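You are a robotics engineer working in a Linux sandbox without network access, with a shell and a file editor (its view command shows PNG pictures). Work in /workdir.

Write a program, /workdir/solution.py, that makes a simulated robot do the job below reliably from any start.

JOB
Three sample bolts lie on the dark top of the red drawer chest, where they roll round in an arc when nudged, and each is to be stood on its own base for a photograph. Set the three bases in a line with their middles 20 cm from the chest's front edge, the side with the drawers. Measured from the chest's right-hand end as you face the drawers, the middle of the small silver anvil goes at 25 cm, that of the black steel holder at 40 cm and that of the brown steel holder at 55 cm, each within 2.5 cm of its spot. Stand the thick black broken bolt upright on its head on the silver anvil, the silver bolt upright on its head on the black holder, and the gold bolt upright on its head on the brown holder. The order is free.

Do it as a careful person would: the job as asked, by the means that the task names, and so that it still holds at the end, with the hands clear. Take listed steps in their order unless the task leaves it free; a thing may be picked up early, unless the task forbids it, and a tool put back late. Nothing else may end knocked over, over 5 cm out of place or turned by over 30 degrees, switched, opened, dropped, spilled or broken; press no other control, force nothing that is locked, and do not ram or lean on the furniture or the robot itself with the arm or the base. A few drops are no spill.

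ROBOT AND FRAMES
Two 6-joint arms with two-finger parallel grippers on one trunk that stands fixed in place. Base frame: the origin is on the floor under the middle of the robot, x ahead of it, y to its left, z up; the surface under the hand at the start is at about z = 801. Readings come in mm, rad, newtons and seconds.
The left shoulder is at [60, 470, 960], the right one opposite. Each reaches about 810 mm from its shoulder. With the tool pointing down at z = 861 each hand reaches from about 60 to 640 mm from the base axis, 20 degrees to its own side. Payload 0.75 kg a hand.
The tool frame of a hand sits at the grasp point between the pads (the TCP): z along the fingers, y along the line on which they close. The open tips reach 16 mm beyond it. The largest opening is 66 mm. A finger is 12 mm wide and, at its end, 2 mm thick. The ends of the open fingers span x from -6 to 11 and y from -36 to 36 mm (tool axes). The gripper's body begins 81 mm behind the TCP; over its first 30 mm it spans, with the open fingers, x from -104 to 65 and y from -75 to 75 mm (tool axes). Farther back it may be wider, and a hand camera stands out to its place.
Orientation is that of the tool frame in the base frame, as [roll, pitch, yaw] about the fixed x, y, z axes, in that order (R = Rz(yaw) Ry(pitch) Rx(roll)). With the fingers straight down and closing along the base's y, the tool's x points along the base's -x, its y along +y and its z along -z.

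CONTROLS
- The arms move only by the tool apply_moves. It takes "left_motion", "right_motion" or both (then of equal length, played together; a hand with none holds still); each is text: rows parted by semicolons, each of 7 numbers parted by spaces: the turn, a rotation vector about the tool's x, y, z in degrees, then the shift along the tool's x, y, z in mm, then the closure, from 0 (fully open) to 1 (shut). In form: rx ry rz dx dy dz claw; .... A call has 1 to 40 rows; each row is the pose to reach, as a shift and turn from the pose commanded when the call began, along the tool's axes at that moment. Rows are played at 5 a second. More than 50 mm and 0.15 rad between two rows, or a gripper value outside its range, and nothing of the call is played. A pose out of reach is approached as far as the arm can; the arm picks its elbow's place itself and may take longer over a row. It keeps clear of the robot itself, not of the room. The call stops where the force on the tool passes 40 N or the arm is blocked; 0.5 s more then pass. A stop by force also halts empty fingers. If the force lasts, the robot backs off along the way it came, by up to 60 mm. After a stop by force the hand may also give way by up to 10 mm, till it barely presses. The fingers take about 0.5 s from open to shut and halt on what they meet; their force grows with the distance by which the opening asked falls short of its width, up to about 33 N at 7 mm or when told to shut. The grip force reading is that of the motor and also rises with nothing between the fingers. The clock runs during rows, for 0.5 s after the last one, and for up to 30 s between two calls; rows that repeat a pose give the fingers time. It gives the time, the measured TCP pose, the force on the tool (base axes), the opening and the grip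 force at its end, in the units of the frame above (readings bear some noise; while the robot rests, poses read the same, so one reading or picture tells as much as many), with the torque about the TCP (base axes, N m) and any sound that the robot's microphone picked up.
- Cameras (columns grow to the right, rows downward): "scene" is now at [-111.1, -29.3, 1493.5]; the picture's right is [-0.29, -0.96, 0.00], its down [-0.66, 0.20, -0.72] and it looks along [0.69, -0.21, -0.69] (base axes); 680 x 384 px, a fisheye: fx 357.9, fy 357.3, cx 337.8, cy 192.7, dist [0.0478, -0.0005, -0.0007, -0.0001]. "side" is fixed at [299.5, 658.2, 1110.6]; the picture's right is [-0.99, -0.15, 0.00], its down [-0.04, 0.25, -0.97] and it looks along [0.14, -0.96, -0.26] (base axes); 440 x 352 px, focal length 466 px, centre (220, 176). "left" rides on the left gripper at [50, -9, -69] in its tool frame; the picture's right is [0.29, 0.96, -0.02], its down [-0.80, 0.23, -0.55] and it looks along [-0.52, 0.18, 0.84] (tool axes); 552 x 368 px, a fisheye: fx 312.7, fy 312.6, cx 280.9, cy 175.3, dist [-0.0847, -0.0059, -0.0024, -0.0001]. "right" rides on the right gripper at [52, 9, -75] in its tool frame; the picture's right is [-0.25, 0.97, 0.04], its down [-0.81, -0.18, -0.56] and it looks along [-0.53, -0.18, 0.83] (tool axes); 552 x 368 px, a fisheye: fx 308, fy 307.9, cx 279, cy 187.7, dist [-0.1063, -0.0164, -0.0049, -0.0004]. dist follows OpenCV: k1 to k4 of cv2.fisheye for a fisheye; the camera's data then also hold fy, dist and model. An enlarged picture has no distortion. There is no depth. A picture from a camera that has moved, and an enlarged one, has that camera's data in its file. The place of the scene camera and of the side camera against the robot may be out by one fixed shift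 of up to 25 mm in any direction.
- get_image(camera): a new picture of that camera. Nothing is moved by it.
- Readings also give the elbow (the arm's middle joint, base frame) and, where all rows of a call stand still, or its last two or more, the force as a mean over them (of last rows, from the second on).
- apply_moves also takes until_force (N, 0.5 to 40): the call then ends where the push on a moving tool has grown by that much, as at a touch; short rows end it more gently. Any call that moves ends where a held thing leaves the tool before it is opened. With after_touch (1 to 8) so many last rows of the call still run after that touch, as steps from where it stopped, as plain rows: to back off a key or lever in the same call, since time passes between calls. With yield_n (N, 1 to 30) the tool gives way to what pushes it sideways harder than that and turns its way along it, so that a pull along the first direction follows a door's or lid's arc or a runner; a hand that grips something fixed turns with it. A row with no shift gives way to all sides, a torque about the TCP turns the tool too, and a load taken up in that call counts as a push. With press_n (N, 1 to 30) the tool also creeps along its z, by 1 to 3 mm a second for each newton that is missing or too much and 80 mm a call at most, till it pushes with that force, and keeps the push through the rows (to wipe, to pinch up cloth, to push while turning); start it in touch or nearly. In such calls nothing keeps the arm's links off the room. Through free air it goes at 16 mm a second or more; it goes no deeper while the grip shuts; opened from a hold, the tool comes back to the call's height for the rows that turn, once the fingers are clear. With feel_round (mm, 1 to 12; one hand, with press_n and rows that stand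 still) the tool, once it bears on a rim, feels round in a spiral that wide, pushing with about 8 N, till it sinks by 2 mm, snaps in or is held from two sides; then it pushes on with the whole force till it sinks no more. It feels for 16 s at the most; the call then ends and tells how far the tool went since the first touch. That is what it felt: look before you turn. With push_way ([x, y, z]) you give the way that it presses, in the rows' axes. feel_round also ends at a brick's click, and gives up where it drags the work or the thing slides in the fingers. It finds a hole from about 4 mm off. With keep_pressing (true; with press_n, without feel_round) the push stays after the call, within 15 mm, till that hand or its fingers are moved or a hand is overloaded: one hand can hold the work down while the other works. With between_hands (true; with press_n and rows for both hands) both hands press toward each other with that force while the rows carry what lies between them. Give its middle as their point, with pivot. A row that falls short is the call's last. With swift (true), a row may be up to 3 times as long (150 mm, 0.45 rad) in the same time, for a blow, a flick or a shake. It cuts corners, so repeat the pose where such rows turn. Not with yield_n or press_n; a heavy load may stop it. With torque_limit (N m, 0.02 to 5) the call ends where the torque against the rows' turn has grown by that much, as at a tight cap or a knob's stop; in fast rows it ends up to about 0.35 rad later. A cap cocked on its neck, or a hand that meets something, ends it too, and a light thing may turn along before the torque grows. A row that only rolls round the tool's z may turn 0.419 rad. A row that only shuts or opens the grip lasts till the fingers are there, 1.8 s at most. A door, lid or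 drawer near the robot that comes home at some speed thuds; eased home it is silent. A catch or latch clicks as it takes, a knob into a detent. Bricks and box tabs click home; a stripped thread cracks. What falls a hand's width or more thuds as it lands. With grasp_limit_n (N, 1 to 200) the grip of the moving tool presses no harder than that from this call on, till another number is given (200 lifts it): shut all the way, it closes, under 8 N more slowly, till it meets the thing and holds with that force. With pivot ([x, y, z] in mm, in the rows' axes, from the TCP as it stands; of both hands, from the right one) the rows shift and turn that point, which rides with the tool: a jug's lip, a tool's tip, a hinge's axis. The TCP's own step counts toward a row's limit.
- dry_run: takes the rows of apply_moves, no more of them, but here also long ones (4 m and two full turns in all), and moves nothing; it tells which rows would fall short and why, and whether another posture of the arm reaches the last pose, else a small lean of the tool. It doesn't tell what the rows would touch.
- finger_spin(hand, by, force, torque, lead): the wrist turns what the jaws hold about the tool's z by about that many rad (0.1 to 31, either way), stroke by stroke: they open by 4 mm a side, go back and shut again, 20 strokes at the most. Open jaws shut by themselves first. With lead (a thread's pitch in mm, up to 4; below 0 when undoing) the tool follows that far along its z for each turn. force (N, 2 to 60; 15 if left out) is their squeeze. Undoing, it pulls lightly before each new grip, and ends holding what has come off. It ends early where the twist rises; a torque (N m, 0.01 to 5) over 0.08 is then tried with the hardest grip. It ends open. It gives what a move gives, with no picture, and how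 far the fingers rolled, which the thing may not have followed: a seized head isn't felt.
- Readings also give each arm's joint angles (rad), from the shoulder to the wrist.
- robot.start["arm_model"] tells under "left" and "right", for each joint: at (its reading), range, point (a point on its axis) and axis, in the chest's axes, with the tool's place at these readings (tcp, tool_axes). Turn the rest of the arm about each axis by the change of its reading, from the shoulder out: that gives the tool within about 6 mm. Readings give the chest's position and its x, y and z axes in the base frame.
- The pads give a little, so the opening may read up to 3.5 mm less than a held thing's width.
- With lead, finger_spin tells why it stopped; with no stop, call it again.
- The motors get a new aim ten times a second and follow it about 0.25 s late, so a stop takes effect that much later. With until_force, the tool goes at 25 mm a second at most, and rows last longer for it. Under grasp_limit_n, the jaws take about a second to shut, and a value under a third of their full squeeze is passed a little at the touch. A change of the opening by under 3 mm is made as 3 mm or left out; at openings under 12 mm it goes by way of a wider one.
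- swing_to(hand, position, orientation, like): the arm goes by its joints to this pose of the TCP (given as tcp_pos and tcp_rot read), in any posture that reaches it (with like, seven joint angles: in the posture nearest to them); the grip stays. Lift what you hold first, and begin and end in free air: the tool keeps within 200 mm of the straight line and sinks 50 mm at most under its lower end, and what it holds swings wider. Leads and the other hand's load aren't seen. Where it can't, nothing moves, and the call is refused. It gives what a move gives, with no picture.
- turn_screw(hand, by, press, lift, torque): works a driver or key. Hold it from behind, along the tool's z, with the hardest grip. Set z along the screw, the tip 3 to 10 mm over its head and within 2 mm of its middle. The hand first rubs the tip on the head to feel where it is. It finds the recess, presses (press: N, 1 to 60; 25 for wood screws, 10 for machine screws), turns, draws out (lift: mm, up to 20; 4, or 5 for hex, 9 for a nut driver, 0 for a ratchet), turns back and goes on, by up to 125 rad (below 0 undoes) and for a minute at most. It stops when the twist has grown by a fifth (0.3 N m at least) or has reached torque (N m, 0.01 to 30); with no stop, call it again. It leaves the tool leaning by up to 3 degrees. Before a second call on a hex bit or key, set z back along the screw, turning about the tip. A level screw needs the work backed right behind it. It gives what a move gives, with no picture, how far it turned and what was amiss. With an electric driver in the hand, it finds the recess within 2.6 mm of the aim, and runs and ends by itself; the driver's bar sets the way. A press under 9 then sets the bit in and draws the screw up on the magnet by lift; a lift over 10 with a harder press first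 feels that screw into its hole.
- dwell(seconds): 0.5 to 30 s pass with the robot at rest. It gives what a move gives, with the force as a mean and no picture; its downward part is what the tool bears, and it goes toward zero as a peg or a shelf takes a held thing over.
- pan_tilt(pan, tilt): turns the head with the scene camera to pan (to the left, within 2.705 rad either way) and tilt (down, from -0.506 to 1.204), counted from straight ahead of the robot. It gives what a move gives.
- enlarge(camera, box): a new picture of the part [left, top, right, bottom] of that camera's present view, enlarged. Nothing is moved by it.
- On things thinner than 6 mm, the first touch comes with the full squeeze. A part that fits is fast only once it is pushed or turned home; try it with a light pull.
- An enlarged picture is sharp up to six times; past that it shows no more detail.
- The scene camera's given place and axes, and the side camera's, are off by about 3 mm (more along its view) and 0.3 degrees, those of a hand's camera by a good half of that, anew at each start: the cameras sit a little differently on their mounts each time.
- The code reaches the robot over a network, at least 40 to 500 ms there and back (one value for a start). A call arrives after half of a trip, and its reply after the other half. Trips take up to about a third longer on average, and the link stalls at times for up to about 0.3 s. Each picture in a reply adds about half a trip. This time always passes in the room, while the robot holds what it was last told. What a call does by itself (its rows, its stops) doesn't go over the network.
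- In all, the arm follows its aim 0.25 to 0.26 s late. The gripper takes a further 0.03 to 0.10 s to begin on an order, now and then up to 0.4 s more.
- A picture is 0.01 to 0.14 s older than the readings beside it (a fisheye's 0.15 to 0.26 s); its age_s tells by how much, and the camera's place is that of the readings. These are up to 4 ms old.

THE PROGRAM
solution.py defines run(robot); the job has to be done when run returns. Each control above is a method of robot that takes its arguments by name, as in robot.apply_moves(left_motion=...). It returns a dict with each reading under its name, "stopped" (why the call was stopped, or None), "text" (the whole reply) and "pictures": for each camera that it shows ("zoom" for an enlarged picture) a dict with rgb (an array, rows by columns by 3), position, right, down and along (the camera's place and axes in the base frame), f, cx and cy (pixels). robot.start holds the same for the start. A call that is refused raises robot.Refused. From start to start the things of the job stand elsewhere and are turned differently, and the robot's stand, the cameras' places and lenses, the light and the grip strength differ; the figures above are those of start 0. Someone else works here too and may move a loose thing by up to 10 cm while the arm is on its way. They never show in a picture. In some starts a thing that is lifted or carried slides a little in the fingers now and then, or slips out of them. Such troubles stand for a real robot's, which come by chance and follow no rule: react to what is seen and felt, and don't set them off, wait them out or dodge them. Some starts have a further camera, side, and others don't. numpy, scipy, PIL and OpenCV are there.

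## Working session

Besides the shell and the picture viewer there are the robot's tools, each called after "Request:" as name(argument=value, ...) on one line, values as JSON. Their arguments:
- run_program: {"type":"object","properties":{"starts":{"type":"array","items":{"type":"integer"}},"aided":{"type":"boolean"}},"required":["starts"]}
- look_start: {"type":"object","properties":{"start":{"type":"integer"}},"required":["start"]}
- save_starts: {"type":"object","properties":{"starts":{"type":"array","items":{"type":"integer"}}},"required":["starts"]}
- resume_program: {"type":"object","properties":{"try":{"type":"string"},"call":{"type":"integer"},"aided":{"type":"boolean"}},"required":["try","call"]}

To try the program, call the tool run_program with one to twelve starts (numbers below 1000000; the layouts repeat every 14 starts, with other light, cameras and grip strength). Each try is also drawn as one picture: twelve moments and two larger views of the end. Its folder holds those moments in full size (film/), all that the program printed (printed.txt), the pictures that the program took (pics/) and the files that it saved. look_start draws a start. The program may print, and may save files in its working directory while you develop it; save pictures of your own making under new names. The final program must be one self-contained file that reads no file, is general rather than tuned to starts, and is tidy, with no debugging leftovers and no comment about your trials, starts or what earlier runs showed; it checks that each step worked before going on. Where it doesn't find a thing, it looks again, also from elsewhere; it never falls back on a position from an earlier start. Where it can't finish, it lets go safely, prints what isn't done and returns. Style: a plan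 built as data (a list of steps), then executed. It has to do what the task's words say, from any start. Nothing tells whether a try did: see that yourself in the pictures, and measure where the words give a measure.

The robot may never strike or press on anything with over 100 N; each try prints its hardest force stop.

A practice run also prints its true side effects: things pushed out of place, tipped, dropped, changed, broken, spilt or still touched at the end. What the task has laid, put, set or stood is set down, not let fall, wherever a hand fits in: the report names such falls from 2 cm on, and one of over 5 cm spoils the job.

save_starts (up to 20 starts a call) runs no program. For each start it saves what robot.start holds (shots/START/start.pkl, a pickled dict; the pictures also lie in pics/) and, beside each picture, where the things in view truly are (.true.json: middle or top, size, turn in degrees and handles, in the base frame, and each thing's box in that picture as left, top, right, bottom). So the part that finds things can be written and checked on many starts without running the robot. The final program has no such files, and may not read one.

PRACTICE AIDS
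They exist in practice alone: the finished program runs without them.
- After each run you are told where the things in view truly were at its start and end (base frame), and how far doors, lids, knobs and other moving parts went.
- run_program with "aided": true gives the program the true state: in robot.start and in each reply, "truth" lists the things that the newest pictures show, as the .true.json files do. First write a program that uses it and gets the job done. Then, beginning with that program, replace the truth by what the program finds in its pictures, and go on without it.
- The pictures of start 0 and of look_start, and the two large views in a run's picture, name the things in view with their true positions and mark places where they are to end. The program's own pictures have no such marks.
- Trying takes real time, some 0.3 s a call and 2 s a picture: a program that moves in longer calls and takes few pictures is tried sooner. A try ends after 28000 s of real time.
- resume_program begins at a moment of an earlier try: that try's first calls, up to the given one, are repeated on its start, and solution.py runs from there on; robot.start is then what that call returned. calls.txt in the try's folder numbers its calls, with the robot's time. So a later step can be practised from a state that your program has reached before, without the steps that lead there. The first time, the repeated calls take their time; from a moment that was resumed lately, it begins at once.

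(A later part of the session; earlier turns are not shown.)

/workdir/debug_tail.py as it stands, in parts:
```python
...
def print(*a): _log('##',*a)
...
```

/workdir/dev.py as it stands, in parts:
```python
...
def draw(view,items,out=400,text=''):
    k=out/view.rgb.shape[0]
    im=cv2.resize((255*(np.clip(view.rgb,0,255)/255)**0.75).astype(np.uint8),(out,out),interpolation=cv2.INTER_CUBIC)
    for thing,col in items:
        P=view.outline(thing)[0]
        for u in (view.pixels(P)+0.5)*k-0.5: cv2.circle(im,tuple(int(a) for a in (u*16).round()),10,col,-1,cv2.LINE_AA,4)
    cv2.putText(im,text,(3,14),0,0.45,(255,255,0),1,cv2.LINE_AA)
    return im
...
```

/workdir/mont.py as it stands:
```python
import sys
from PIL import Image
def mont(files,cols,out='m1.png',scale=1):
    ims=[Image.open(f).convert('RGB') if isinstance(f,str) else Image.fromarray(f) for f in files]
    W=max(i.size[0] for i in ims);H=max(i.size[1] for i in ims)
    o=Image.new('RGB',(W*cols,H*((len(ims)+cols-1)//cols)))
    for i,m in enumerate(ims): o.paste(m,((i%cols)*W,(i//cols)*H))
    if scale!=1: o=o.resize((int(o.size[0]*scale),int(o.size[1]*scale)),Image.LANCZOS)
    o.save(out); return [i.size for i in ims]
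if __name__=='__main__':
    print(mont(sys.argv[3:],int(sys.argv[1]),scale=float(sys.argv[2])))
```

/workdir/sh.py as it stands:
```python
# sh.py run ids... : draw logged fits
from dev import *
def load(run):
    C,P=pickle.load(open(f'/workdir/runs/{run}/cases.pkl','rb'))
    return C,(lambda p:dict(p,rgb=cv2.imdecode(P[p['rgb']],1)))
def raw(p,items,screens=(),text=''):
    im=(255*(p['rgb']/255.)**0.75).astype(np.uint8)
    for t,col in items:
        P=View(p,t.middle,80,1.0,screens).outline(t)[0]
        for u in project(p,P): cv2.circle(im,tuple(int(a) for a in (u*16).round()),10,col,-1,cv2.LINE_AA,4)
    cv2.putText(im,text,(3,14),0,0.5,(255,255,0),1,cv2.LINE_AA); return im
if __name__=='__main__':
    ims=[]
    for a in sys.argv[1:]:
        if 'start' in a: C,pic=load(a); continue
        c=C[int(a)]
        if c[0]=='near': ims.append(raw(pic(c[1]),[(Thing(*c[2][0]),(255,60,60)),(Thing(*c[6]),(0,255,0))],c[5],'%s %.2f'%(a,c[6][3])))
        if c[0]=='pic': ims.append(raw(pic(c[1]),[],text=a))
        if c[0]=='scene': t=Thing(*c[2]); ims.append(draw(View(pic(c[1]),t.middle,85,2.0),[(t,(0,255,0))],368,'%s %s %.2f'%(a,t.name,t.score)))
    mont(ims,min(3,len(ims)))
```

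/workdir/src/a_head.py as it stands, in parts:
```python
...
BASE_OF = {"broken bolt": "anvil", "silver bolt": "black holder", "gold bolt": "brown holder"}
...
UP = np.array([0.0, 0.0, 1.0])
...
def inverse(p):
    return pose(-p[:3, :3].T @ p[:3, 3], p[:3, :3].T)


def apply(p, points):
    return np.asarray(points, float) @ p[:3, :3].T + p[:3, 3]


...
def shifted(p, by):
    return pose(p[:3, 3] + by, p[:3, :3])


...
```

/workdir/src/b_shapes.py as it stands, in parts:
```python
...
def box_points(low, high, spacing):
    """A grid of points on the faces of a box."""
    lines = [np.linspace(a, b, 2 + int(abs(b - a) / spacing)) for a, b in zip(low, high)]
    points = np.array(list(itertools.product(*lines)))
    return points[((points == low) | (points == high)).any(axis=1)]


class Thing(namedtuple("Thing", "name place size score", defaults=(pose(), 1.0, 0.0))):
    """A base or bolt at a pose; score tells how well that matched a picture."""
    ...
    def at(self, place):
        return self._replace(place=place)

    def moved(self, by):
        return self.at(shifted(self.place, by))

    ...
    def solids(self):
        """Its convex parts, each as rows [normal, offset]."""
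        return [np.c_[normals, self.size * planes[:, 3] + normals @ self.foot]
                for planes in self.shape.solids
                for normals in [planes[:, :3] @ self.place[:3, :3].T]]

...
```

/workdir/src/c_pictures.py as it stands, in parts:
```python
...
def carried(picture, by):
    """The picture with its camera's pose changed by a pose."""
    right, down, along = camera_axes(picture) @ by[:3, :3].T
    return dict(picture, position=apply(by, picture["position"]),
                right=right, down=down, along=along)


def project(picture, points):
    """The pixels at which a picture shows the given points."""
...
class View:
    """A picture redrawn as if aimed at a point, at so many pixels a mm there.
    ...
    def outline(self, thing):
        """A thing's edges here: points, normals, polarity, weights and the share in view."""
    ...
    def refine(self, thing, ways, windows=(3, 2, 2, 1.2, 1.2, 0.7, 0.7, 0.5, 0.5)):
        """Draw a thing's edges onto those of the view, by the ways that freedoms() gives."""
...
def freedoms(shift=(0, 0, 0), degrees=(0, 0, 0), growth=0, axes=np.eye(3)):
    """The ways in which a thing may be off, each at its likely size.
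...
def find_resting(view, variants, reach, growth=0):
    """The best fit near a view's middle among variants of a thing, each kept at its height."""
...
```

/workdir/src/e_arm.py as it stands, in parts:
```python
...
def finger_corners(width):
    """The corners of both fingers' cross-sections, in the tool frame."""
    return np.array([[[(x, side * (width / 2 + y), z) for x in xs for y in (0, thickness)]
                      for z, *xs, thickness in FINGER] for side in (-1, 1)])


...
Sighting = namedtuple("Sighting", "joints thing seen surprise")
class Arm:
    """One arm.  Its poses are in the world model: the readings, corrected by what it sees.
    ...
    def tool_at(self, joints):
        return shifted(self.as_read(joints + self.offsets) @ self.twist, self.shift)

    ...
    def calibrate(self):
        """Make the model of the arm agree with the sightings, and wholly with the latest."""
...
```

View /workdir/m1.png

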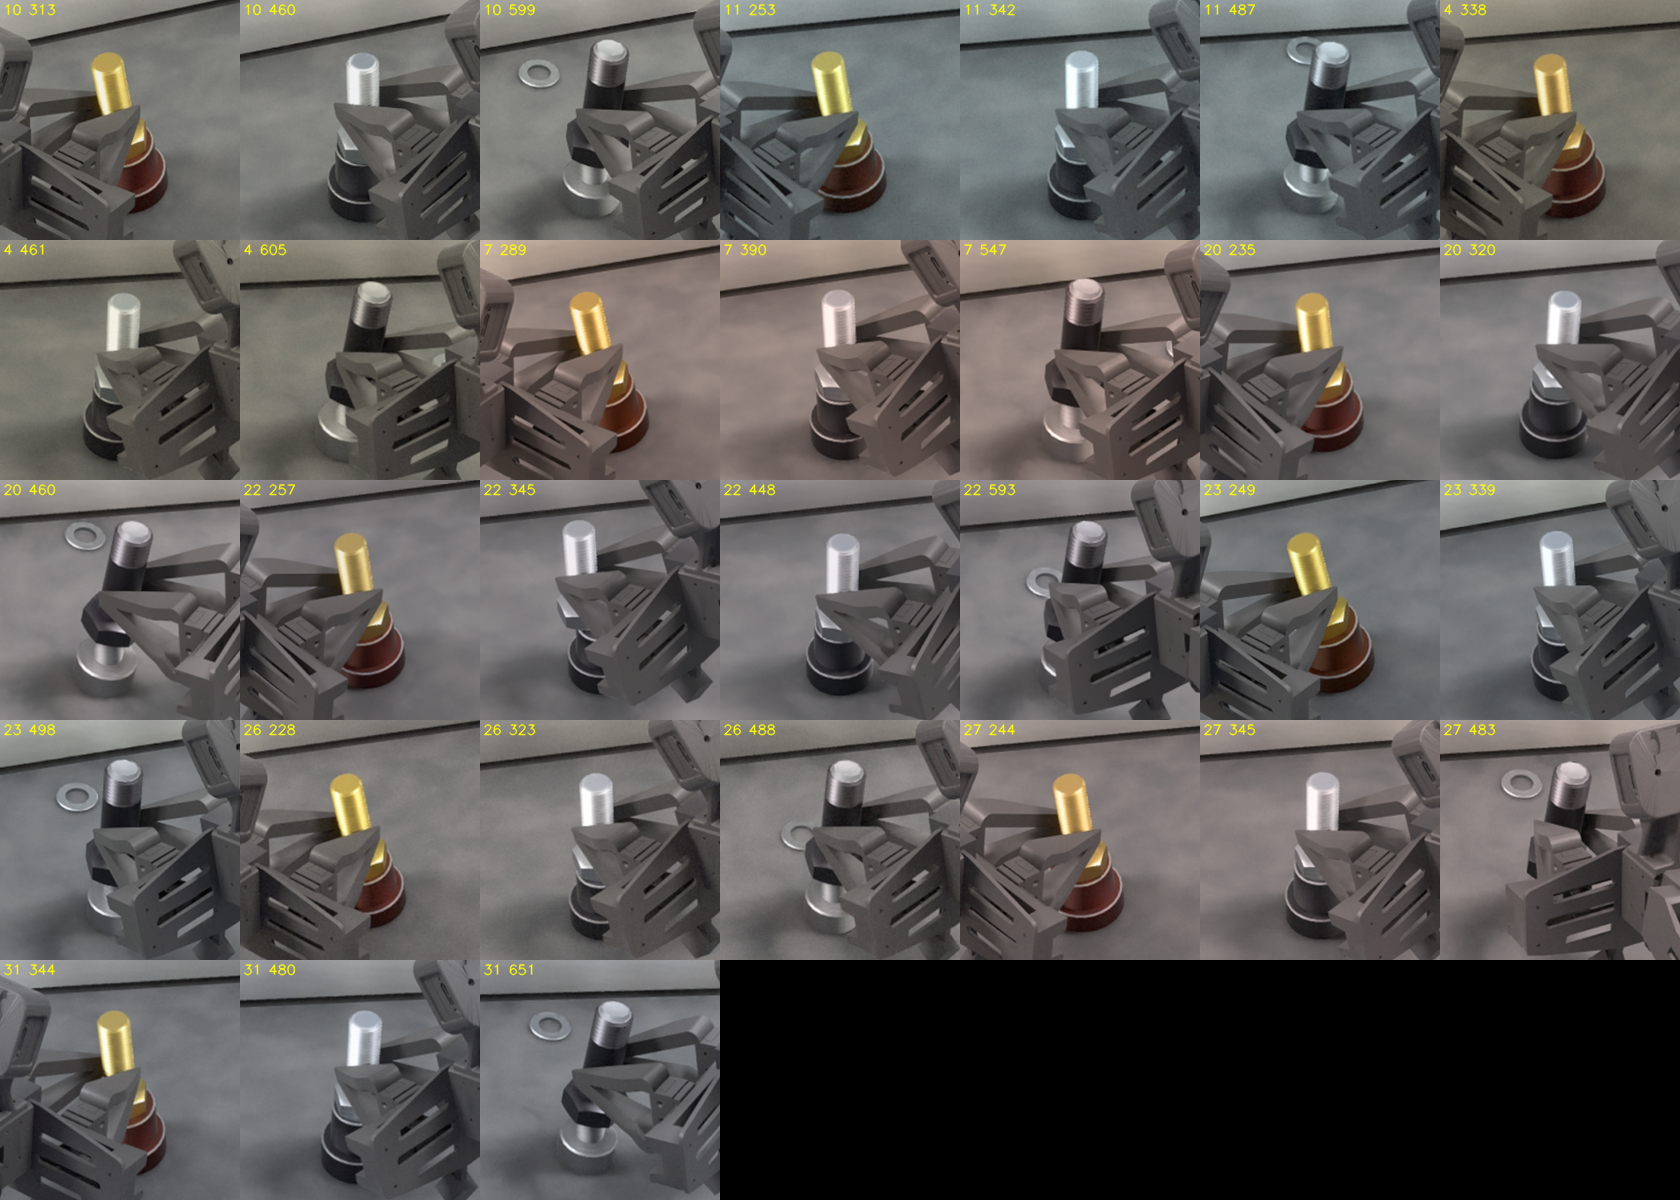

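```bash
cd /workdir && cat > t17.py <<'E'
from sh import *
import glob
ims=[];E=[]
def finger_screens(tool,width):
    return [ConvexHull(apply(tool, corners.reshape(-1, 3))).equations * [1, 1, 1, -1] for corners in finger_corners(width - 2)]
def box(tool,lo,hi):
    return ConvexHull(apply(tool,np.array(list(itertools.product(*zip(lo,hi)))))).equations*[1,1,1,-1]
cases=[]
for d in sorted(glob.glob('runs/01[01]_*')+glob.glob('runs/009_*')):
    run=d[5:]; C,pic=load(run)
    for i,c in enumerate(C):
        if c[0]=='rest':
            t=Thing(*c[2]); s=[s for s in C[i:] if s[0]=='survey'][0]; T={x[0]:Thing(*x) for x in s[4]}
            cases.append((run,i,pic(c[1]),c[2],c[3],c[4],tuple(T[t.name]),tuple(T[BASE_OF[t.name]])))
pickle.dump(cases,open('rests.pkl','wb'))
E
python t17.py; cat > t18.py <<'E'
from sh import *
def finger_screens(tool,width):
    return [ConvexHull(apply(tool, corners.reshape(-1, 3))).equations * [1, 1, 1, -1] for corners in finger_corners(width - 2)]
ims=[];E=[]
for run,i,p,t,tool,w,after,base in pickle.load(open('rests.pkl','rb')):
    t,after,base=Thing(*t),Thing(*after),Thing(*base)
    dz=base.top[2]-t.foot[2]; t=t.moved(UP*dz); tool=shifted(tool,UP*dz)
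    v=View(p,t.middle,70,2.0,finger_screens(tool,w))
    f=find_resting(v,[t],16)
    v=View(p,t.middle,70,2.5,finger_screens(shifted(tool,f.middle-t.middle),w))
    g=v.refine(f,freedoms((3,3,0),(2,2,5)),(1,0.7,0.7,0.5,0.5))
    e=[(x.foot-after.foot)[:2] for x in (t,f,g)]; E.append(e)
    print(run,t.name[:5],'%.2f %.2f'%(f.score,g.score),'dz %.1f'%dz,*[x.round(1) for x in e],np.degrees(g.axis[:2]).round(1))
    ims.append(draw(v,[(g,(0,255,0))],280,'%s %d'%(run[9:],i)))
E=np.array(E); print(E.mean(0),np.sqrt((E**2).mean(0)),np.abs(E).max(0))
mont(ims[-18:],6)
E
python t18.py
```

```text
009_start2 gold  0.55 0.65 dz 0.7 [ 1.2 -0.2] [-0.5  0.1] [0.7 0.1] [-1.3 -0.1]
009_start2 silve 0.50 0.71 dz 1.1 [1.4 0.5] [-3.7 -1.5] [-1.3 -0.2] [0.6 0.1]
009_start2 broke 0.61 0.67 dz 0.1 [ 0.1 -0.3] [0.1 0.1] [ 0.2 -0.2] [-0.2  0.4]
009_start3 gold  0.51 0.53 dz 0.5 [ 0.7 -0.3] [-0.4 -0.1] [-0.4 -0.2] [0. 0.]
009_start3 silve 0.63 0.68 dz 0.6 [1.  0.1] [0.4 0.1] [-0.8  0.4] [ 1.  -0.4]
009_start3 broke 0.58 0.66 dz 0.5 [ 1.1 -1.9] [ 0.3 -1.8] [ 1.3 -1.6] [0.2 0.1]
009_start4 gold  0.56 0.62 dz 0.3 [ 1.3 -0.3] [0.1 0.5] [1.  0.3] [-0.5 -0.1]
009_start4 silve 0.39 0.61 dz 1.8 [ 1.4 -0.5] [-5.8 -2.5] [-3.2 -0.5] [ 1.4 -0.9]
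009_start4 broke 0.53 0.58 dz 0.4 [ 0.3 -0.1] [-0.5 -0.5] [-0.  -0.1] [ 0.9 -0.5]
009_start5 gold  0.58 0.61 dz 0.5 [1.7 0.2] [-1.2  0.8] [-2.1  0.5] [ 1.7 -0.2]
009_start5 silve 0.60 0.76 dz 0.7 [1.8 0.5] [-0.5 -1.3] [ 0.5 -0. ] [-0.8 -0.1]
009_start5 broke 0.55 0.74 dz 0.6 [0.5 0.2] [-1.8 -0.3] [ 0.2 -0.1] [-0.2 -0.1]
010_start10 gold  0.58 0.62 dz 0.5 [ 1.4 -0.5] [-0.5  0.5] [0.2 0.2] [-0.6 -0.2]
010_start10 silve 0.68 0.73 dz -1.4 [4.4 2. ] [2.  0.1] [1.2 0.1] [1.3 0.1]
010_start10 broke 0.69 0.71 dz 0.6 [0.4 0. ] [ 0.2 -0.1] [-0.  -0.1] [ 0.2 -0. ]
010_start11 gold  0.56 0.62 dz 0.7 [ 1.3 -0.4] [-0.4  0.6] [0.2 0.1] [-0.4  0. ]
010_start11 silve 0.76 0.79 dz 0.5 [2.1 0.9] [-0.4 -0. ] [-0.5  0.1] [ 0.5 -0.2]
010_start11 broke 0.65 0.66 dz 0.0 [0.3 0.2] [-0.  -0.5] [-0.  -0.2] [-0.   0.1]
010_start4 gold  0.53 0.63 dz -0.2 [ 4.4 -2.4] [ 1.1 -1. ] [ 0.9 -0.1] [-1.6  0.1]
010_start4 silve 0.57 0.70 dz -0.1 [3.1 0.1] [-1.9 -0.1] [-0.6 -0.5] [0.2 0.6]
010_start4 broke 0.51 0.59 dz -0.0 [-0.5 -0.3] [-0.5 -0.7] [-0.3 -0.1] [ 2.  -0.6]
010_start7 gold  0.59 0.62 dz 0.2 [ 1.8 -0.6] [-0.2 -0.1] [ 0.2 -0. ] [-0.5  0. ]
010_start7 silve 0.64 0.68 dz 0.1 [1.4 0.4] [-0.2  0. ] [-0.7 -0.1] [ 0.3 -0.3]
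010_start7 broke 0.65 0.70 dz 0.0 [-1.1 -0.8] [ 0.  -0.1] [ 0.1 -0.2] [-0.   0.1]
011_start20 gold  0.57 0.63 dz 0.2 [ 2.2 -1.1] [0.2 0. ] [ 0.6 -0.3] [-0.8  0.3]
011_start20 silve 0.59 0.68 dz 0.5 [1.3 0.3] [-0.3  0. ] [ 0.3 -0.3] [-0.6  0.5]
011_start20 broke 0.63 0.73 dz 0.2 [-0.3 -0.5] [0.2 0.1] [ 0.  -0.3] [-0.   0.5]
011_start22 gold  0.52 0.63 dz 0.3 [ 1.2 -0.2] [-0.9 -0.7] [0.2 0.2] [-1.  -0.3]
011_start22 silve 0.28 0.69 dz 1.3 [-5.9 -7.9] [4.2 3.5] [1.5 0.4] [0.3 2.3]
011_start22 silve 0.59 0.65 dz -0.2 [3.3 1.2] [0.1 0.4] [-0.1 -0.1] [-0.2  0. ]
011_start22 broke 0.51 0.66 dz 0.6 [ 0.7 -1.4] [1.  0.7] [-0.1  0.1] [0.4 0.4]
011_start23 gold  0.64 0.71 dz 0.4 [ 1.2 -0.3] [0.1 0.3] [ 0.4 -0. ] [-0.4  0.3]
011_start23 silve 0.67 0.73 dz 0.3 [1.6 0.7] [0.1 0.2] [-0.5 -0. ] [0.3 0. ]
011_start23 broke 0.65 0.71 dz -0.0 [-1.1 -0.5] [0.3 0.1] [-0.2 -0.1] [ 0.5 -0.1]
011_start26 gold  0.62 0.65 dz 0.4 [ 1.9 -0.7] [-0.7  0.3] [-0.7  0.2] [ 0.  -0.1]
011_start26 silve 0.38 0.69 dz -1.7 [2.1 0.7] [2.1 3.2] [1.2 0. ] [-1.8  0.5]
011_start26 broke 0.44 0.67 dz 0.4 [-1.2  0.1] [0.3 1. ] [ 0.4 -0.5] [-0.8  1.4]
011_start27 gold  0.62 0.67 dz 0.1 [ 2.6 -0.6] [0.2 0.1] [0.4 0.5] [-0.1 -0.2]
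011_start27 silve 0.70 0.73 dz 0.3 [2.2 0.8] [-0.3 -0.2] [-0.2 -0.1] [-0.1  0. ]
011_start27 broke 0.68 0.71 dz 0.3 [-0.6  0.1] [-1.2  0.2] [-0.8  0.3] [ 0.4 -0.1]
011_start31 gold  0.63 0.67 dz 0.0 [ 1.3 -0.3] [ 0.4 -0.4] [ 0.4 -0.3] [-0.6  0.4]
011_start31 silve 0.68 0.71 dz 0.5 [1.8 0.3] [-1.3 -0.2] [-2. -0.] [1.3 0.2]
011_start31 broke 0.66 0.70 dz 0.0 [-0.2 -0.4] [ 0.1 -0. ] [-0.2 -0.2] [0.1 0.3]
[[ 1.07 -0.31]
 [-0.23  0.02]
 [-0.06 -0.07]] [[1.97 1.42]
 [1.46 0.99]
 [0.89 0.34]] [[5.91 7.88]
 [5.84 3.5 ]
 [3.17 1.58]]
```

View /workdir/m1.png

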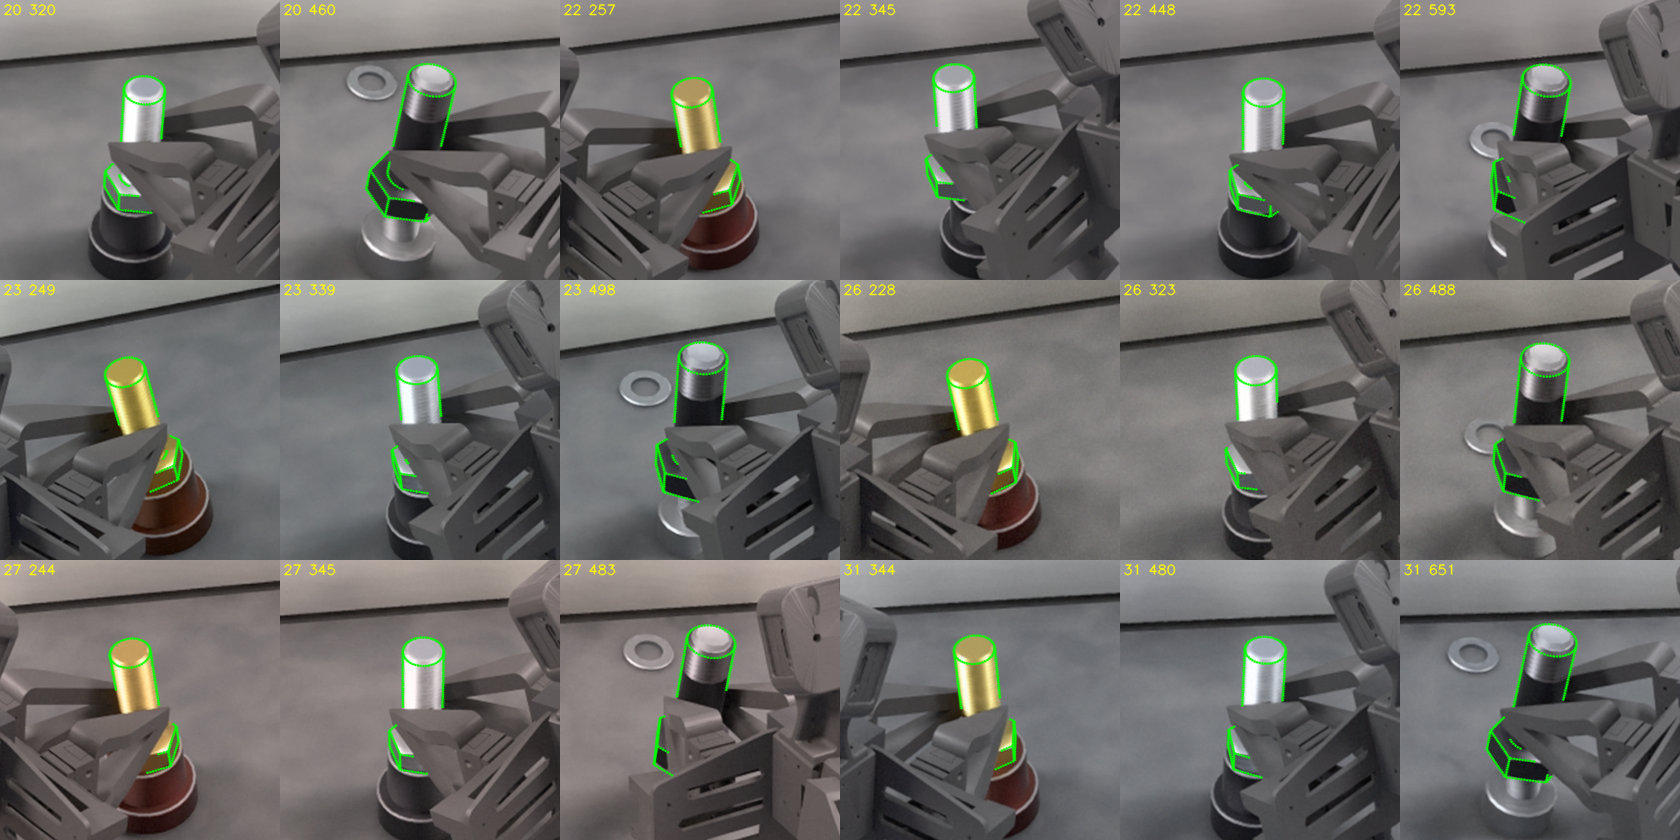

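```bash
cd /workdir && cat > t19.py <<'E'
from sh import *
class R: 
    start={f'{s}_{k}':v for s in('left','right') for k,v in(('tcp_pos',[0,0,0]),('tcp_rot',[0,0,0]),('joint angles',[0]*7),('width',66))}
rests=pickle.load(open('rests.pkl','rb')); last=None
for run,i,p,t,tool,w,after,base in rests:
    if run!=last: C,pic=load(run); last=run
    t,after,base=Thing(*t),Thing(*after),Thing(*base)
    mv=[c for c in C[:i] if c[0]=='move'][-1]; side=mv[1]; q=mv[7]; ld=t.at(inverse(tool)@t.place)
    arm=Arm(R,None,side); out=[]; seen={}
    for j,c in enumerate(C[:i]):
        if c[0]=='hand' and c[1]==side:
            th=seen.setdefault(c[3][1].tobytes(),Thing(*c[3])); arm.sightings=[s for s in arm.sightings if s.thing is not th]+[Sighting(c[2],th,Thing(*c[4]),0)]
            if c[5] is None: out=[]
            else:
                arm.calibrate(); n=[x for x in C[:j] if x[0]=='near'][-1]; f=Thing(*n[6])
                share=View(pic(n[1]),f.middle,45,3.0,n[5]).outline(f)[4]
                e=apply(arm.tool_at(q),ld.foot)-after.foot
                out.append('r%d s%.2f %s'%(n[3],share,' '.join('%3.0f'%x for x in e)))
    print(run[9:].rjust(2),t.name[:4],' | '.join(out[:3]+out[3:][-1:]))
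E
python t19.py
```

```text
 2 gold r30 s0.95  -1   0  -4 | r14 s0.57   1  -0  -2 | r5 s0.48   1  -1  -2 | r5 s0.47   1  -0  -1
 2 silv r30 s0.79  -1  -1  -2 | r14 s0.23  -1   2  -2 | r5 s0.21   0   0  -1 | r5 s0.29   1   1  -1
 2 brok r30 s0.81   1   1   2 | r14 s0.22  -0   0   0 | r5 s0.23  -1   0   0 | r5 s0.16   0  -0  -0
 3 gold r30 s0.70   1   3  -0 | r14 s0.24   2  -1  -2 | r5 s0.26   2  -1  -1 | r5 s0.21   1  -0  -1
 3 silv r30 s1.00   0  -2  -0 | r14 s0.62  -1  -2  -1 | r5 s0.45   0  -0   0 | r5 s0.43   1   0  -1
 3 brok r30 s1.00   2  -2   2 | r14 s0.80   2  -2  -0 | r5 s0.35   2  -2  -0 | r5 s0.49   1  -2  -0
 4 gold r30 s1.00   0   1  -7 | r14 s0.79   1   0   0 | r5 s0.51   2  -1   0 | r5 s0.50   1  -0  -0
 4 silv r30 s1.00  -0   1  -4 | r14 s0.54   1   2  -3 | r5 s0.27   1   0  -2 | r5 s0.23   1  -1  -2
 4 brok r30 s1.00   2   0   0 | r14 s0.33   1   0  -1 | r5 s0.26   0   0  -1 | r5 s0.21   0  -0  -0
 5 gold r30 s1.00   1   2  -2 | r14 s0.83   0   1  -2 | r5 s0.40   2   1  -1 | r5 s0.35   2   0  -1
 5 silv r30 s1.00   2  -2  -3 | r14 s0.74   2  -0  -1 | r5 s0.43   2   0  -1 | r5 s0.40   2   1  -1
 5 brok r30 s1.00   2   0  -0 | r14 s0.78   2   1  -0 | r5 s0.36   1   1   0 | r5 s0.48   1   0  -1
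10 gold r30 s0.92  -0   0  -2 | r14 s0.40   1  -0   0 | r5 s0.13   2   0   0 | r5 s0.21   1  -0  -1
10 silv r30 s1.00   3   1  -1 | r14 s0.35   4   2   2 | r5 s0.42   4   2   2 | r5 s0.42   4   2   1
10 brok r30 s1.00  -0  -1  -0 | r14 s0.79  -0  -1  -1 | r5 s0.37  -0  -1  -1 | r5 s0.54   0   0  -1
11 gold r30 s1.00   0  -0  -3 | r14 s0.48  -1   1  -3 | r5 s0.35   2  -0  -1 | r5 s0.37   1  -0  -1
11 silv r30 s1.00   2   0  -0 | r14 s0.36   2   2   0 | r5 s0.40   2   1  -1 | r5 s0.37   2   1  -1
11 brok r30 s1.00   1   0   1 | r14 s0.72   1   0  -0 | r5 s0.35   1   0  -0 | r5 s0.44   0   0  -0
 4 gold r30 s1.00   2  -3  -3 | r14 s0.80   2  -3  -1 | r5 s0.49   5  -3   0 | r5 s0.49   4  -2   0
 4 silv r30 s1.00   2  -0  -3 | r14 s0.46   3   2  -2 | r5 s0.30   3  -1  -1 | r5 s0.25   3   0   0
 4 brok r30 s1.00   1   1   0 | r14 s0.51  -0   1   0 | r5 s0.23   1   0   1 | r5 s0.20  -1  -0   0
 7 gold r30 s1.00   3   0   1 | r14 s0.71   2   0  -1 | r5 s0.42   2  -1  -1 | r5 s0.46   2  -1  -0
 7 silv r30 s1.00   2  -3  -2 | r14 s0.39   3   1  -1 | r5 s0.26   3   1   1 | r5 s0.23   1   0  -0
 7 brok r30 s0.89  -0  -0   0 | r14 s0.33  -1  -1   1 | r5 s0.22  -1  -1  -0 | r5 s0.20  -1  -1  -0
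20 gold r30 s1.00  -1  -0  -1 | r14 s0.44   0   1  -3 | r5 s0.29   2   0  -1 | r5 s0.30   2  -1  -0
20 silv r30 s1.00  -1   2  -2 | r14 s0.44   0   4  -0 | r5 s0.38   1   1  -0 | r5 s0.29   1   0  -1
20 brok r30 s1.00  -1   1   0 | r14 s0.42  -1   1  -1 | r5 s0.32  -1   0  -1 | r5 s0.35  -0  -1  -0
22 gold r30 s1.00   2  -1  -1 | r14 s0.77   2   0   1 | r5 s0.51   2  -0  -0 | r5 s0.60   1  -0  -0
22 silv r30 s0.75  -0  -0  -1 | r14 s0.26  -6  -8  -1
22 silv r30 s0.47   3   2   2 | r14 s0.22   3   1  -0 | r5 s0.14   4   0   0 | r5 s0.22   3   1   0
22 brok r30 s0.84   2  -0   3 | r14 s0.23   1  -1  -1
23 gold r30 s1.00   1   1  -3 | r14 s0.54   0  -1  -2 | r5 s0.38   1  -0  -0 | r5 s0.31   1  -0  -0
23 silv r30 s1.00   0   0  -1 | r14 s0.39   0   2  -1 | r5 s0.27   0   1  -1 | r5 s0.25   2   1  -0
23 brok r30 s1.00   0   1   1 | r14 s0.39  -1  -1   0 | r5 s0.20  -1   0   1 | r5 s0.21  -1  -1   0
26 gold r30 s1.00   1  -1  -2 | r14 s0.74   1  -1  -1 | r5 s0.40   2  -1  -0 | r5 s0.38   2  -1  -0
26 silv r30 s1.00   2   1  -2 | r14 s0.37   2   2  -2 | r5 s0.29   2   0  -4 | r5 s0.26   2   1   2
26 brok r30 s0.99   0   0   2 | r14 s0.34  -1  -0  -1
27 gold r30 s0.88   1   1  -2 | r14 s0.42   2  -2  -1 | r5 s0.31   3   0  -1 | r5 s0.33   3  -1  -0
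27 silv r30 s1.00   1   1   1 | r14 s0.34   1   2  -1 | r5 s0.35   2   1   1 | r5 s0.24   2   1  -0
27 brok r30 s1.00   3   2   3 | r14 s0.51   0   0   1 | r5 s0.22  -0   1   0 | r5 s0.18  -1   0  -0
31 gold r30 s1.00   2  -0  -1 | r14 s0.76   2  -1   0 | r5 s0.54   1  -2  -0 | r5 s0.69   1  -0  -0
31 silv r30 s1.00   0  -2  -4 | r14 s0.79  -1  -2  -2 | r5 s0.44   2  -1  -1 | r5 s0.39   2   0  -1
31 brok r30 s1.00   1  -1   3 | r14 s0.81   1  -0   1 | r5 s0.43   1  -1   1 | r5 s0.55  -0  -0  -0
```

Request:
save_starts(starts=[22,100,101,102,103,104,105,106,107,108,109,110,111,112,113,114,115,116,117,118])

```text
shots/22: start.pkl, pics/000_scene.true.json, pics/000_right.true.json, pics/000_left.true.json, pics/000_side.true.json
shots/100: start.pkl, pics/000_scene.true.json, pics/000_right.true.json, pics/000_left.true.json, pics/000_side.true.json
shots/101: start.pkl, pics/000_scene.true.json, pics/000_right.true.json, pics/000_left.true.json, pics/000_side.true.json
shots/102: start.pkl, pics/000_scene.true.json, pics/000_right.true.json, pics/000_left.true.json, pics/000_side.true.json
shots/103: start.pkl, pics/000_scene.true.json, pics/000_right.true.json, pics/000_left.true.json, pics/000_side.true.json
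shots/104: start.pkl, pics/000_scene.true.json, pics/000_right.true.json, pics/000_left.true.json, pics/000_side.true.json
shots/105: start.pkl, pics/000_scene.true.json, pics/000_right.true.json, pics/000_left.true.json, pics/000_side.true.json
shots/106: start.pkl, pics/000_scene.true.json, pics/000_right.true.json, pics/000_left.true.json, pics/000_side.true.json
shots/107: start.pkl, pics/000_scene.true.json, pics/000_right.true.json, pics/000_left.true.json, pics/000_side.true.json
shots/108: start.pkl, pics/000_scene.true.json, pics/000_right.true.json, pics/000_left.true.json, pics/000_side.true.json
shots/109: start.pkl, pics/000_scene.true.json, pics/000_right.true.json, pics/000_left.true.json, pics/000_side.true.json
shots/110: start.pkl, pics/000_scene.true.json, pics/000_right.true.json, pics/000_left.true.json, pics/000_side.true.json
shots/111: start.pkl, pics/000_scene.true.json, pics/000_right.true.json, pics/000_left.true.json, pics/000_side.true.json
shots/112: start.pkl, pics/000_scene.true.json, pics/000_right.true.json, pics/000_left.true.json, pics/000_side.true.json
shots/113: start.pkl, pics/000_scene.true.json, pics/000_right.true.json, pics/000_left.true.json, pics/000_side.true.json
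shots/114: start.pkl, pics/000_scene.true.json, pics/000_right.true.json, pics/000_left.true.json, pics/000_side.true.json
shots/115: start.pkl, pics/000_scene.true.json, pics/000_right.true.json, pics/000_left.true.json, pics/000_side.true.json
shots/116: start.pkl, pics/000_scene.true.json, pics/000_right.true.json, pics/000_left.true.json, pics/000_side.true.json
shots/117: start.pkl, pics/000_scene.true.json, pics/000_right.true.json, pics/000_left.true.json, pics/000_side.true.json
shots/118: start.pkl, pics/000_scene.true.json, pics/000_right.true.json, pics/000_left.true.json, pics/000_side.true.json
```

```bash
cd /workdir && cat > t20.py <<'E'
from dev import *
import os
rows=[]
for n in sorted(map(int,os.listdir('shots'))):
    S=pickle.load(open(f'shots/{n}/start.pkl','rb'))
    class R: start=S
    for side in('left','right'):
        a=Arm(R,None,side); p=carried(S['pictures'][side],inverse(a.reading))
        d=np.arange(-20,20,0.1); px=project(p,p['position']+100*np.c_[np.sin(np.radians(d)),0*d,np.cos(np.radians(d))])
        rows.append((side,round(d[np.abs(px[:,1]).argmin()],1),n,p['position'].round(1)))
for side in('left','right'):
    print(side,[(float(r[1]),r[2]) for r in sorted(rows,key=lambda r:r[1]) if r[0]==side])
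    P=np.array([r[3] for r in rows if r[0]==side]); print(P.mean(0),P.std(0))
E
python t20.py
```

```text
left [(-8.1, 3), (-6.3, 109), (-6.3, 111), (-6.0, 12), (-5.9, 114), (-5.1, 101), (-4.9, 10), (-4.5, 116), (-3.7, 105), (-3.1, 112), (-3.0, 115), (-2.8, 117), (-2.7, 14), (-2.0, 13), (-1.3, 106), (-1.1, 17), (-1.0, 6), (-0.8, 1), (-0.2, 0), (-0.2, 110), (0.1, 103), (0.4, 7), (0.5, 19), (0.5, 107), (0.7, 2), (0.7, 8), (0.8, 100), (1.1, 118), (1.2, 113), (1.6, 104), (1.7, 5), (2.6, 15), (3.2, 18), (3.7, 11), (3.8, 102), (4.5, 22), (4.6, 16), (5.1, 4), (5.5, 9), (7.0, 108)]
[ 49.71 -13.04 -72.49] [3.39 3.16 1.67]
right [(-7.0, 22), (-6.9, 2), (-6.5, 8), (-5.3, 19), (-5.1, 12), (-5.0, 13), (-4.6, 112), (-4.3, 17), (-4.0, 105), (-3.9, 117), (-3.8, 102), (-3.4, 111), (-2.5, 1), (-2.1, 118), (-1.9, 6), (-1.8, 114), (-1.6, 11), (-1.2, 16), (-0.9, 7), (-0.9, 106), (-0.8, 103), (-0.7, 18), (-0.7, 100), (-0.5, 101), (-0.3, 9), (-0.2, 115), (-0.1, 14), (0.1, 104), (0.3, 10), (0.6, 4), (0.8, 15), (1.0, 107), (1.1, 3), (2.3, 109), (2.4, 5), (2.8, 0), (3.6, 110), (4.6, 116), (7.5, 108), (7.7, 113)]
[ 49.39  14.59 -71.75] [3.83 3.71 1.87]
```

```bash
cd /workdir && cat > t18.py <<'E'
from sh import *
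def hull(p): return ConvexHull(p).equations*[1,1,1,-1]
def finger_screens(tool,width):
    return [hull(apply(tool, corners.reshape(-1, 3))) for corners in finger_corners(width - 2)]+[hull(apply(tool,box_points((-28,-width/2-32,-110),(28,width/2+32,-45),200)))]
ims=[];E=[];rng=np.random.default_rng(0)
for run,i,p,t,tool,w,after,base in pickle.load(open('rests.pkl','rb')):
    t,after,base=Thing(*t),Thing(*after),Thing(*base)
    d=np.r_[rng.normal(0,3,2),base.top[2]-t.foot[2]]; t=t.moved(d); tool=shifted(tool,d)
    ways=freedoms((3,3,0),(2,2,5))
    v=View(p,t.middle,70,2.0,finger_screens(tool,w))
    f=find_resting(v,[t],16)
    g=v.refine(f,ways)
    v=View(p,base.middle,70,2.0,finger_screens(shifted(tool,g.middle-t.middle),w)+g.solids())
    b=find_resting(v,[base],30)
    e=[(x.foot-after.foot)[:2] for x in (t,f,g)]; E.append(e)
    print(run[9:],t.name[:5],'%.2f %.2f'%(f.score,g.score),e[2].round(1),np.degrees(g.axis[:2]).round(1),'base %.2f share %.2f'%(b.score,v.outline(base)[4]),(b.foot-base.foot)[:2].round(1))
    ims.append(draw(v,[(b,(0,255,0))],280,'%s %d'%(run[9:],i)))
E=np.array(E); print(np.sqrt((E**2).mean(0)),np.abs(E).max(0))
mont(ims[-18:],6)
E
python t18.py
```

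```text
2 gold  0.54 0.63 [0.6 0. ] [-1.3 -0.1] base 0.73 share 0.53 [ 0.1 -0.1]
2 silve 0.49 0.66 [-1.4 -0.2] [0.6 0.2] base 0.61 share 0.47 [0.5 0.3]
2 broke 0.62 0.66 [ 0.2 -0.3] [-0.3  0.4] base 0.37 share 0.45 [0.2 0. ]
3 gold  0.45 0.44 [-1.   0.1] [ 0.6 -0.2] base 0.65 share 0.63 [ 0.1 -0.1]
3 silve 0.57 0.58 [-0.7  0.5] [ 0.9 -0.4] base 0.54 share 0.46 [0.  0.1]
3 broke 0.59 0.66 [ 1.3 -1.6] [0.1 0.1] base 0.46 share 0.63 [ 0.  -0.1]
4 gold  0.55 0.57 [1.3 0.3] [-0.7  0. ] base 0.66 share 0.50 [ 0.1 -0. ]
4 silve 0.42 0.47 [-4.2 -0.1] [ 5.3 -1.9] base 0.51 share 0.47 [0.4 0. ]
4 broke 0.52 0.56 [-0.2 -0. ] [ 0.9 -0.5] base 0.18 share 0.33 [-26.9  -4. ]
5 gold  0.49 0.52 [-2.4  0.7] [ 1.9 -0.3] base 0.59 share 0.46 [-0.1 -0. ]
5 silve 0.67 0.70 [-1.3 -1. ] [0.8 0.7] base 0.65 share 0.46 [0.2 0.1]
5 broke 0.55 0.73 [ 0.2 -0.1] [-0.2 -0. ] base 0.37 share 0.48 [0.3 0. ]
10 gold  0.56 0.55 [-3.1  0.1] [ 2.3 -0.1] base 0.64 share 0.47 [-0. -0.]
10 silve 0.67 0.69 [1.4 0.1] [1.  0.2] base 0.58 share 0.47 [-0.2  0. ]
10 broke 0.69 0.70 [-0.1 -0.1] [0.2 0. ] base 0.44 share 0.49 [0.2 0.1]
11 gold  0.57 0.63 [0.  0.1] [-0.3  0. ] base 0.68 share 0.55 [ 0.1 -0.1]
11 silve 0.74 0.75 [-0.5  0.1] [ 0.4 -0.2] base 0.59 share 0.48 [0.1 0.1]
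11 broke 0.64 0.66 [-0.  -0.2] [-0.1  0.1] base 0.43 share 0.53 [-0.1 -0.1]
4 gold  0.54 0.61 [ 0.9 -0.1] [-1.7  0.2] base 0.65 share 0.54 [-0.  -0.1]
4 silve 0.60 0.71 [-1.6 -1.2] [1.  1.2] base 0.54 share 0.46 [-0.   0.2]
4 broke 0.51 0.60 [ 0.1 -0.3] [ 1.8 -0.6] base 0.36 share 0.45 [-0.3 -0.1]
7 gold  0.53 0.53 [-0.1 -0.1] [-0.3  0.1] base 0.62 share 0.48 [-0.1 -0. ]
7 silve 0.61 0.61 [-0.7 -0. ] [ 0.3 -0.4] base 0.61 share 0.53 [0.3 0. ]
7 broke 0.70 0.71 [ 0.1 -0.2] [-0.1  0.1] base 0.37 share 0.50 [ 0.1 -0.1]
20 gold  0.48 0.48 [-0.  -0.1] [-0.4  0.2] base 0.65 share 0.54 [ 0.2 -0.2]
20 silve 0.54 0.56 [-1.1 -0.3] [0.6 0.4] base 0.62 share 0.63 [0.3 0.1]
20 broke 0.64 0.70 [ 0.1 -0.4] [-0.1  0.5] base 0.45 share 0.65 [-0.  -0.1]
22 gold  0.53 0.59 [-0.2  0.2] [-0.7 -0.3] base 0.69 share 0.54 [ 0.1 -0.1]
22 silve 0.29 0.54 [1.4 0.4] [0.3 2.3] base 0.59 share 0.44 [0. 0.]
22 silve 0.58 0.58 [-0.   0.1] [-0.3 -0.1] base 0.62 share 0.56 [0.1 0.1]
22 broke 0.46 0.55 [-0.1  0.1] [0.4 0.4] base 0.28 share 0.38 [-1.  -0.2]
23 gold  0.63 0.67 [ 0.4 -0.1] [-0.5  0.3] base 0.70 share 0.53 [ 0.3 -0.3]
23 silve 0.66 0.67 [-1.5 -0. ] [ 1.1 -0. ] base 0.56 share 0.47 [0.2 0. ]
23 broke 0.66 0.70 [-0.2 -0.1] [ 0.4 -0.1] base 0.41 share 0.42 [-0.  -0.1]
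26 gold  0.63 0.62 [-1.1  0.5] [ 0.3 -0.3] base 0.62 share 0.48 [ 0.1 -0.1]
26 silve 0.38 0.67 [1.3 0. ] [-1.9  0.5] base 0.59 share 0.45 [0.1 0.1]
26 broke 0.44 0.63 [ 0.6 -0.5] [-0.9  1.4] base 0.42 share 0.45 [ 0.1 -0.1]
27 gold  0.62 0.63 [-0.8  0.4] [ 1.  -0.1] base 0.70 share 0.49 [ 0.1 -0.1]
27 silve 0.70 0.70 [-0.9 -0.3] [0.5 0.1] base 0.61 share 0.51 [0.1 0. ]
27 broke 0.72 0.74 [-1.8  0.6] [ 1.1 -0.4] base 0.14 share 0.21 [-18.2   3.7]
31 gold  0.63 0.64 [ 0.7 -0.3] [-0.9  0.4] base 0.59 share 0.43 [-0.2 -0.1]
31 silve 0.61 0.63 [-2. -0.] [1.4 0.2] base 0.54 share 0.50 [0.1 0.1]
31 broke 0.63 0.65 [-0.1 -0.3] [0.  0.4] base 0.47 share 0.63 [-0.1  0. ]
[[3.37 3.06]
 [1.5  0.96]
 [1.24 0.43]] [[8.09 7.33]
 [6.06 3.62]
 [4.19 1.62]]
```

```bash
cd /workdir && cat > t18.py <<'E'
from sh import *
def hull(p): return ConvexHull(p).equations*[1,1,1,-1]
def finger_screens(tool,width):
    return [hull(apply(tool, corners.reshape(-1, 3))) for corners in finger_corners(width - 2)]
E={};S={};rng=np.random.default_rng(0);B=[]
for run,i,p,t0,tool0,w,after,base in pickle.load(open('rests.pkl','rb')):
  after,base=Thing(*after),Thing(*base)
  for k in range(3):
    t=Thing(*t0); d=np.r_[rng.normal(0,2.5,2)*(k>0),base.top[2]-t.foot[2]]; t=t.moved(d); tool=shifted(tool0,d)
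    for tilt in(1,2):
      for dens in (2.0,2.5):
        ways=freedoms((4,4,0),(tilt,tilt,5)); f=t
        for n,reach in enumerate((18,5)):
            v=View(p,f.middle,70,dens,finger_screens(shifted(tool,f.middle-t.middle),w))
            f=find_resting(v,[f],reach); f=v.refine(f,ways)
            E.setdefault((tilt,dens,n),[]).append((f.foot-after.foot)[:2]); S.setdefault((tilt,dens,n),[]).append(f.score)
    b=find_resting(View(p,base.middle,70,2.0,finger_screens(shifted(tool,f.middle-t.middle),w)+f.solids()),[base],30); B.append((b.score,np.linalg.norm(b.foot-base.foot)))
for k,e in E.items():
    e=np.linalg.norm(e,axis=1); print(k,'rms %.2f'%np.sqrt((e**2).mean()),np.sort(e)[-5:],np.sort(S[k])[:3])
B=np.array(B); print(np.sort(B[B[:,1]>2,0]),np.sort(B[B[:,1]<2,0])[:10])
E
python t18.py
```

```text
(1, 2.0, 0) rms 1.23 [3.12 3.33 4.44 4.86 5.1 ] [0.42 0.42 0.45]
(1, 2.0, 1) rms 1.10 [2.25 2.3  3.69 3.74 4.11] [0.52 0.52 0.53]
(1, 2.5, 0) rms 1.18 [3.01 3.05 4.21 5.22 5.45] [0.47 0.47 0.48]
(1, 2.5, 1) rms 1.03 [2.26 2.26 3.41 4.08 4.15] [0.54 0.55 0.55]
(2, 2.0, 0) rms 1.18 [3.21 3.42 3.49 3.56 3.62] [0.48 0.51 0.52]
(2, 2.0, 1) rms 1.17 [2.89 2.91 3.55 3.6  3.65] [0.52 0.52 0.52]
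(2, 2.5, 0) rms 1.17 [2.88 3.33 3.34 4.12 4.37] [0.47 0.5  0.53]
(2, 2.5, 1) rms 1.14 [2.63 3.54 3.55 3.84 3.91] [0.53 0.54 0.54]
[0.12 0.12 0.12 0.17 0.17 0.17] [0.25 0.25 0.25 0.32 0.32 0.32 0.35 0.35 0.35 0.35]
```

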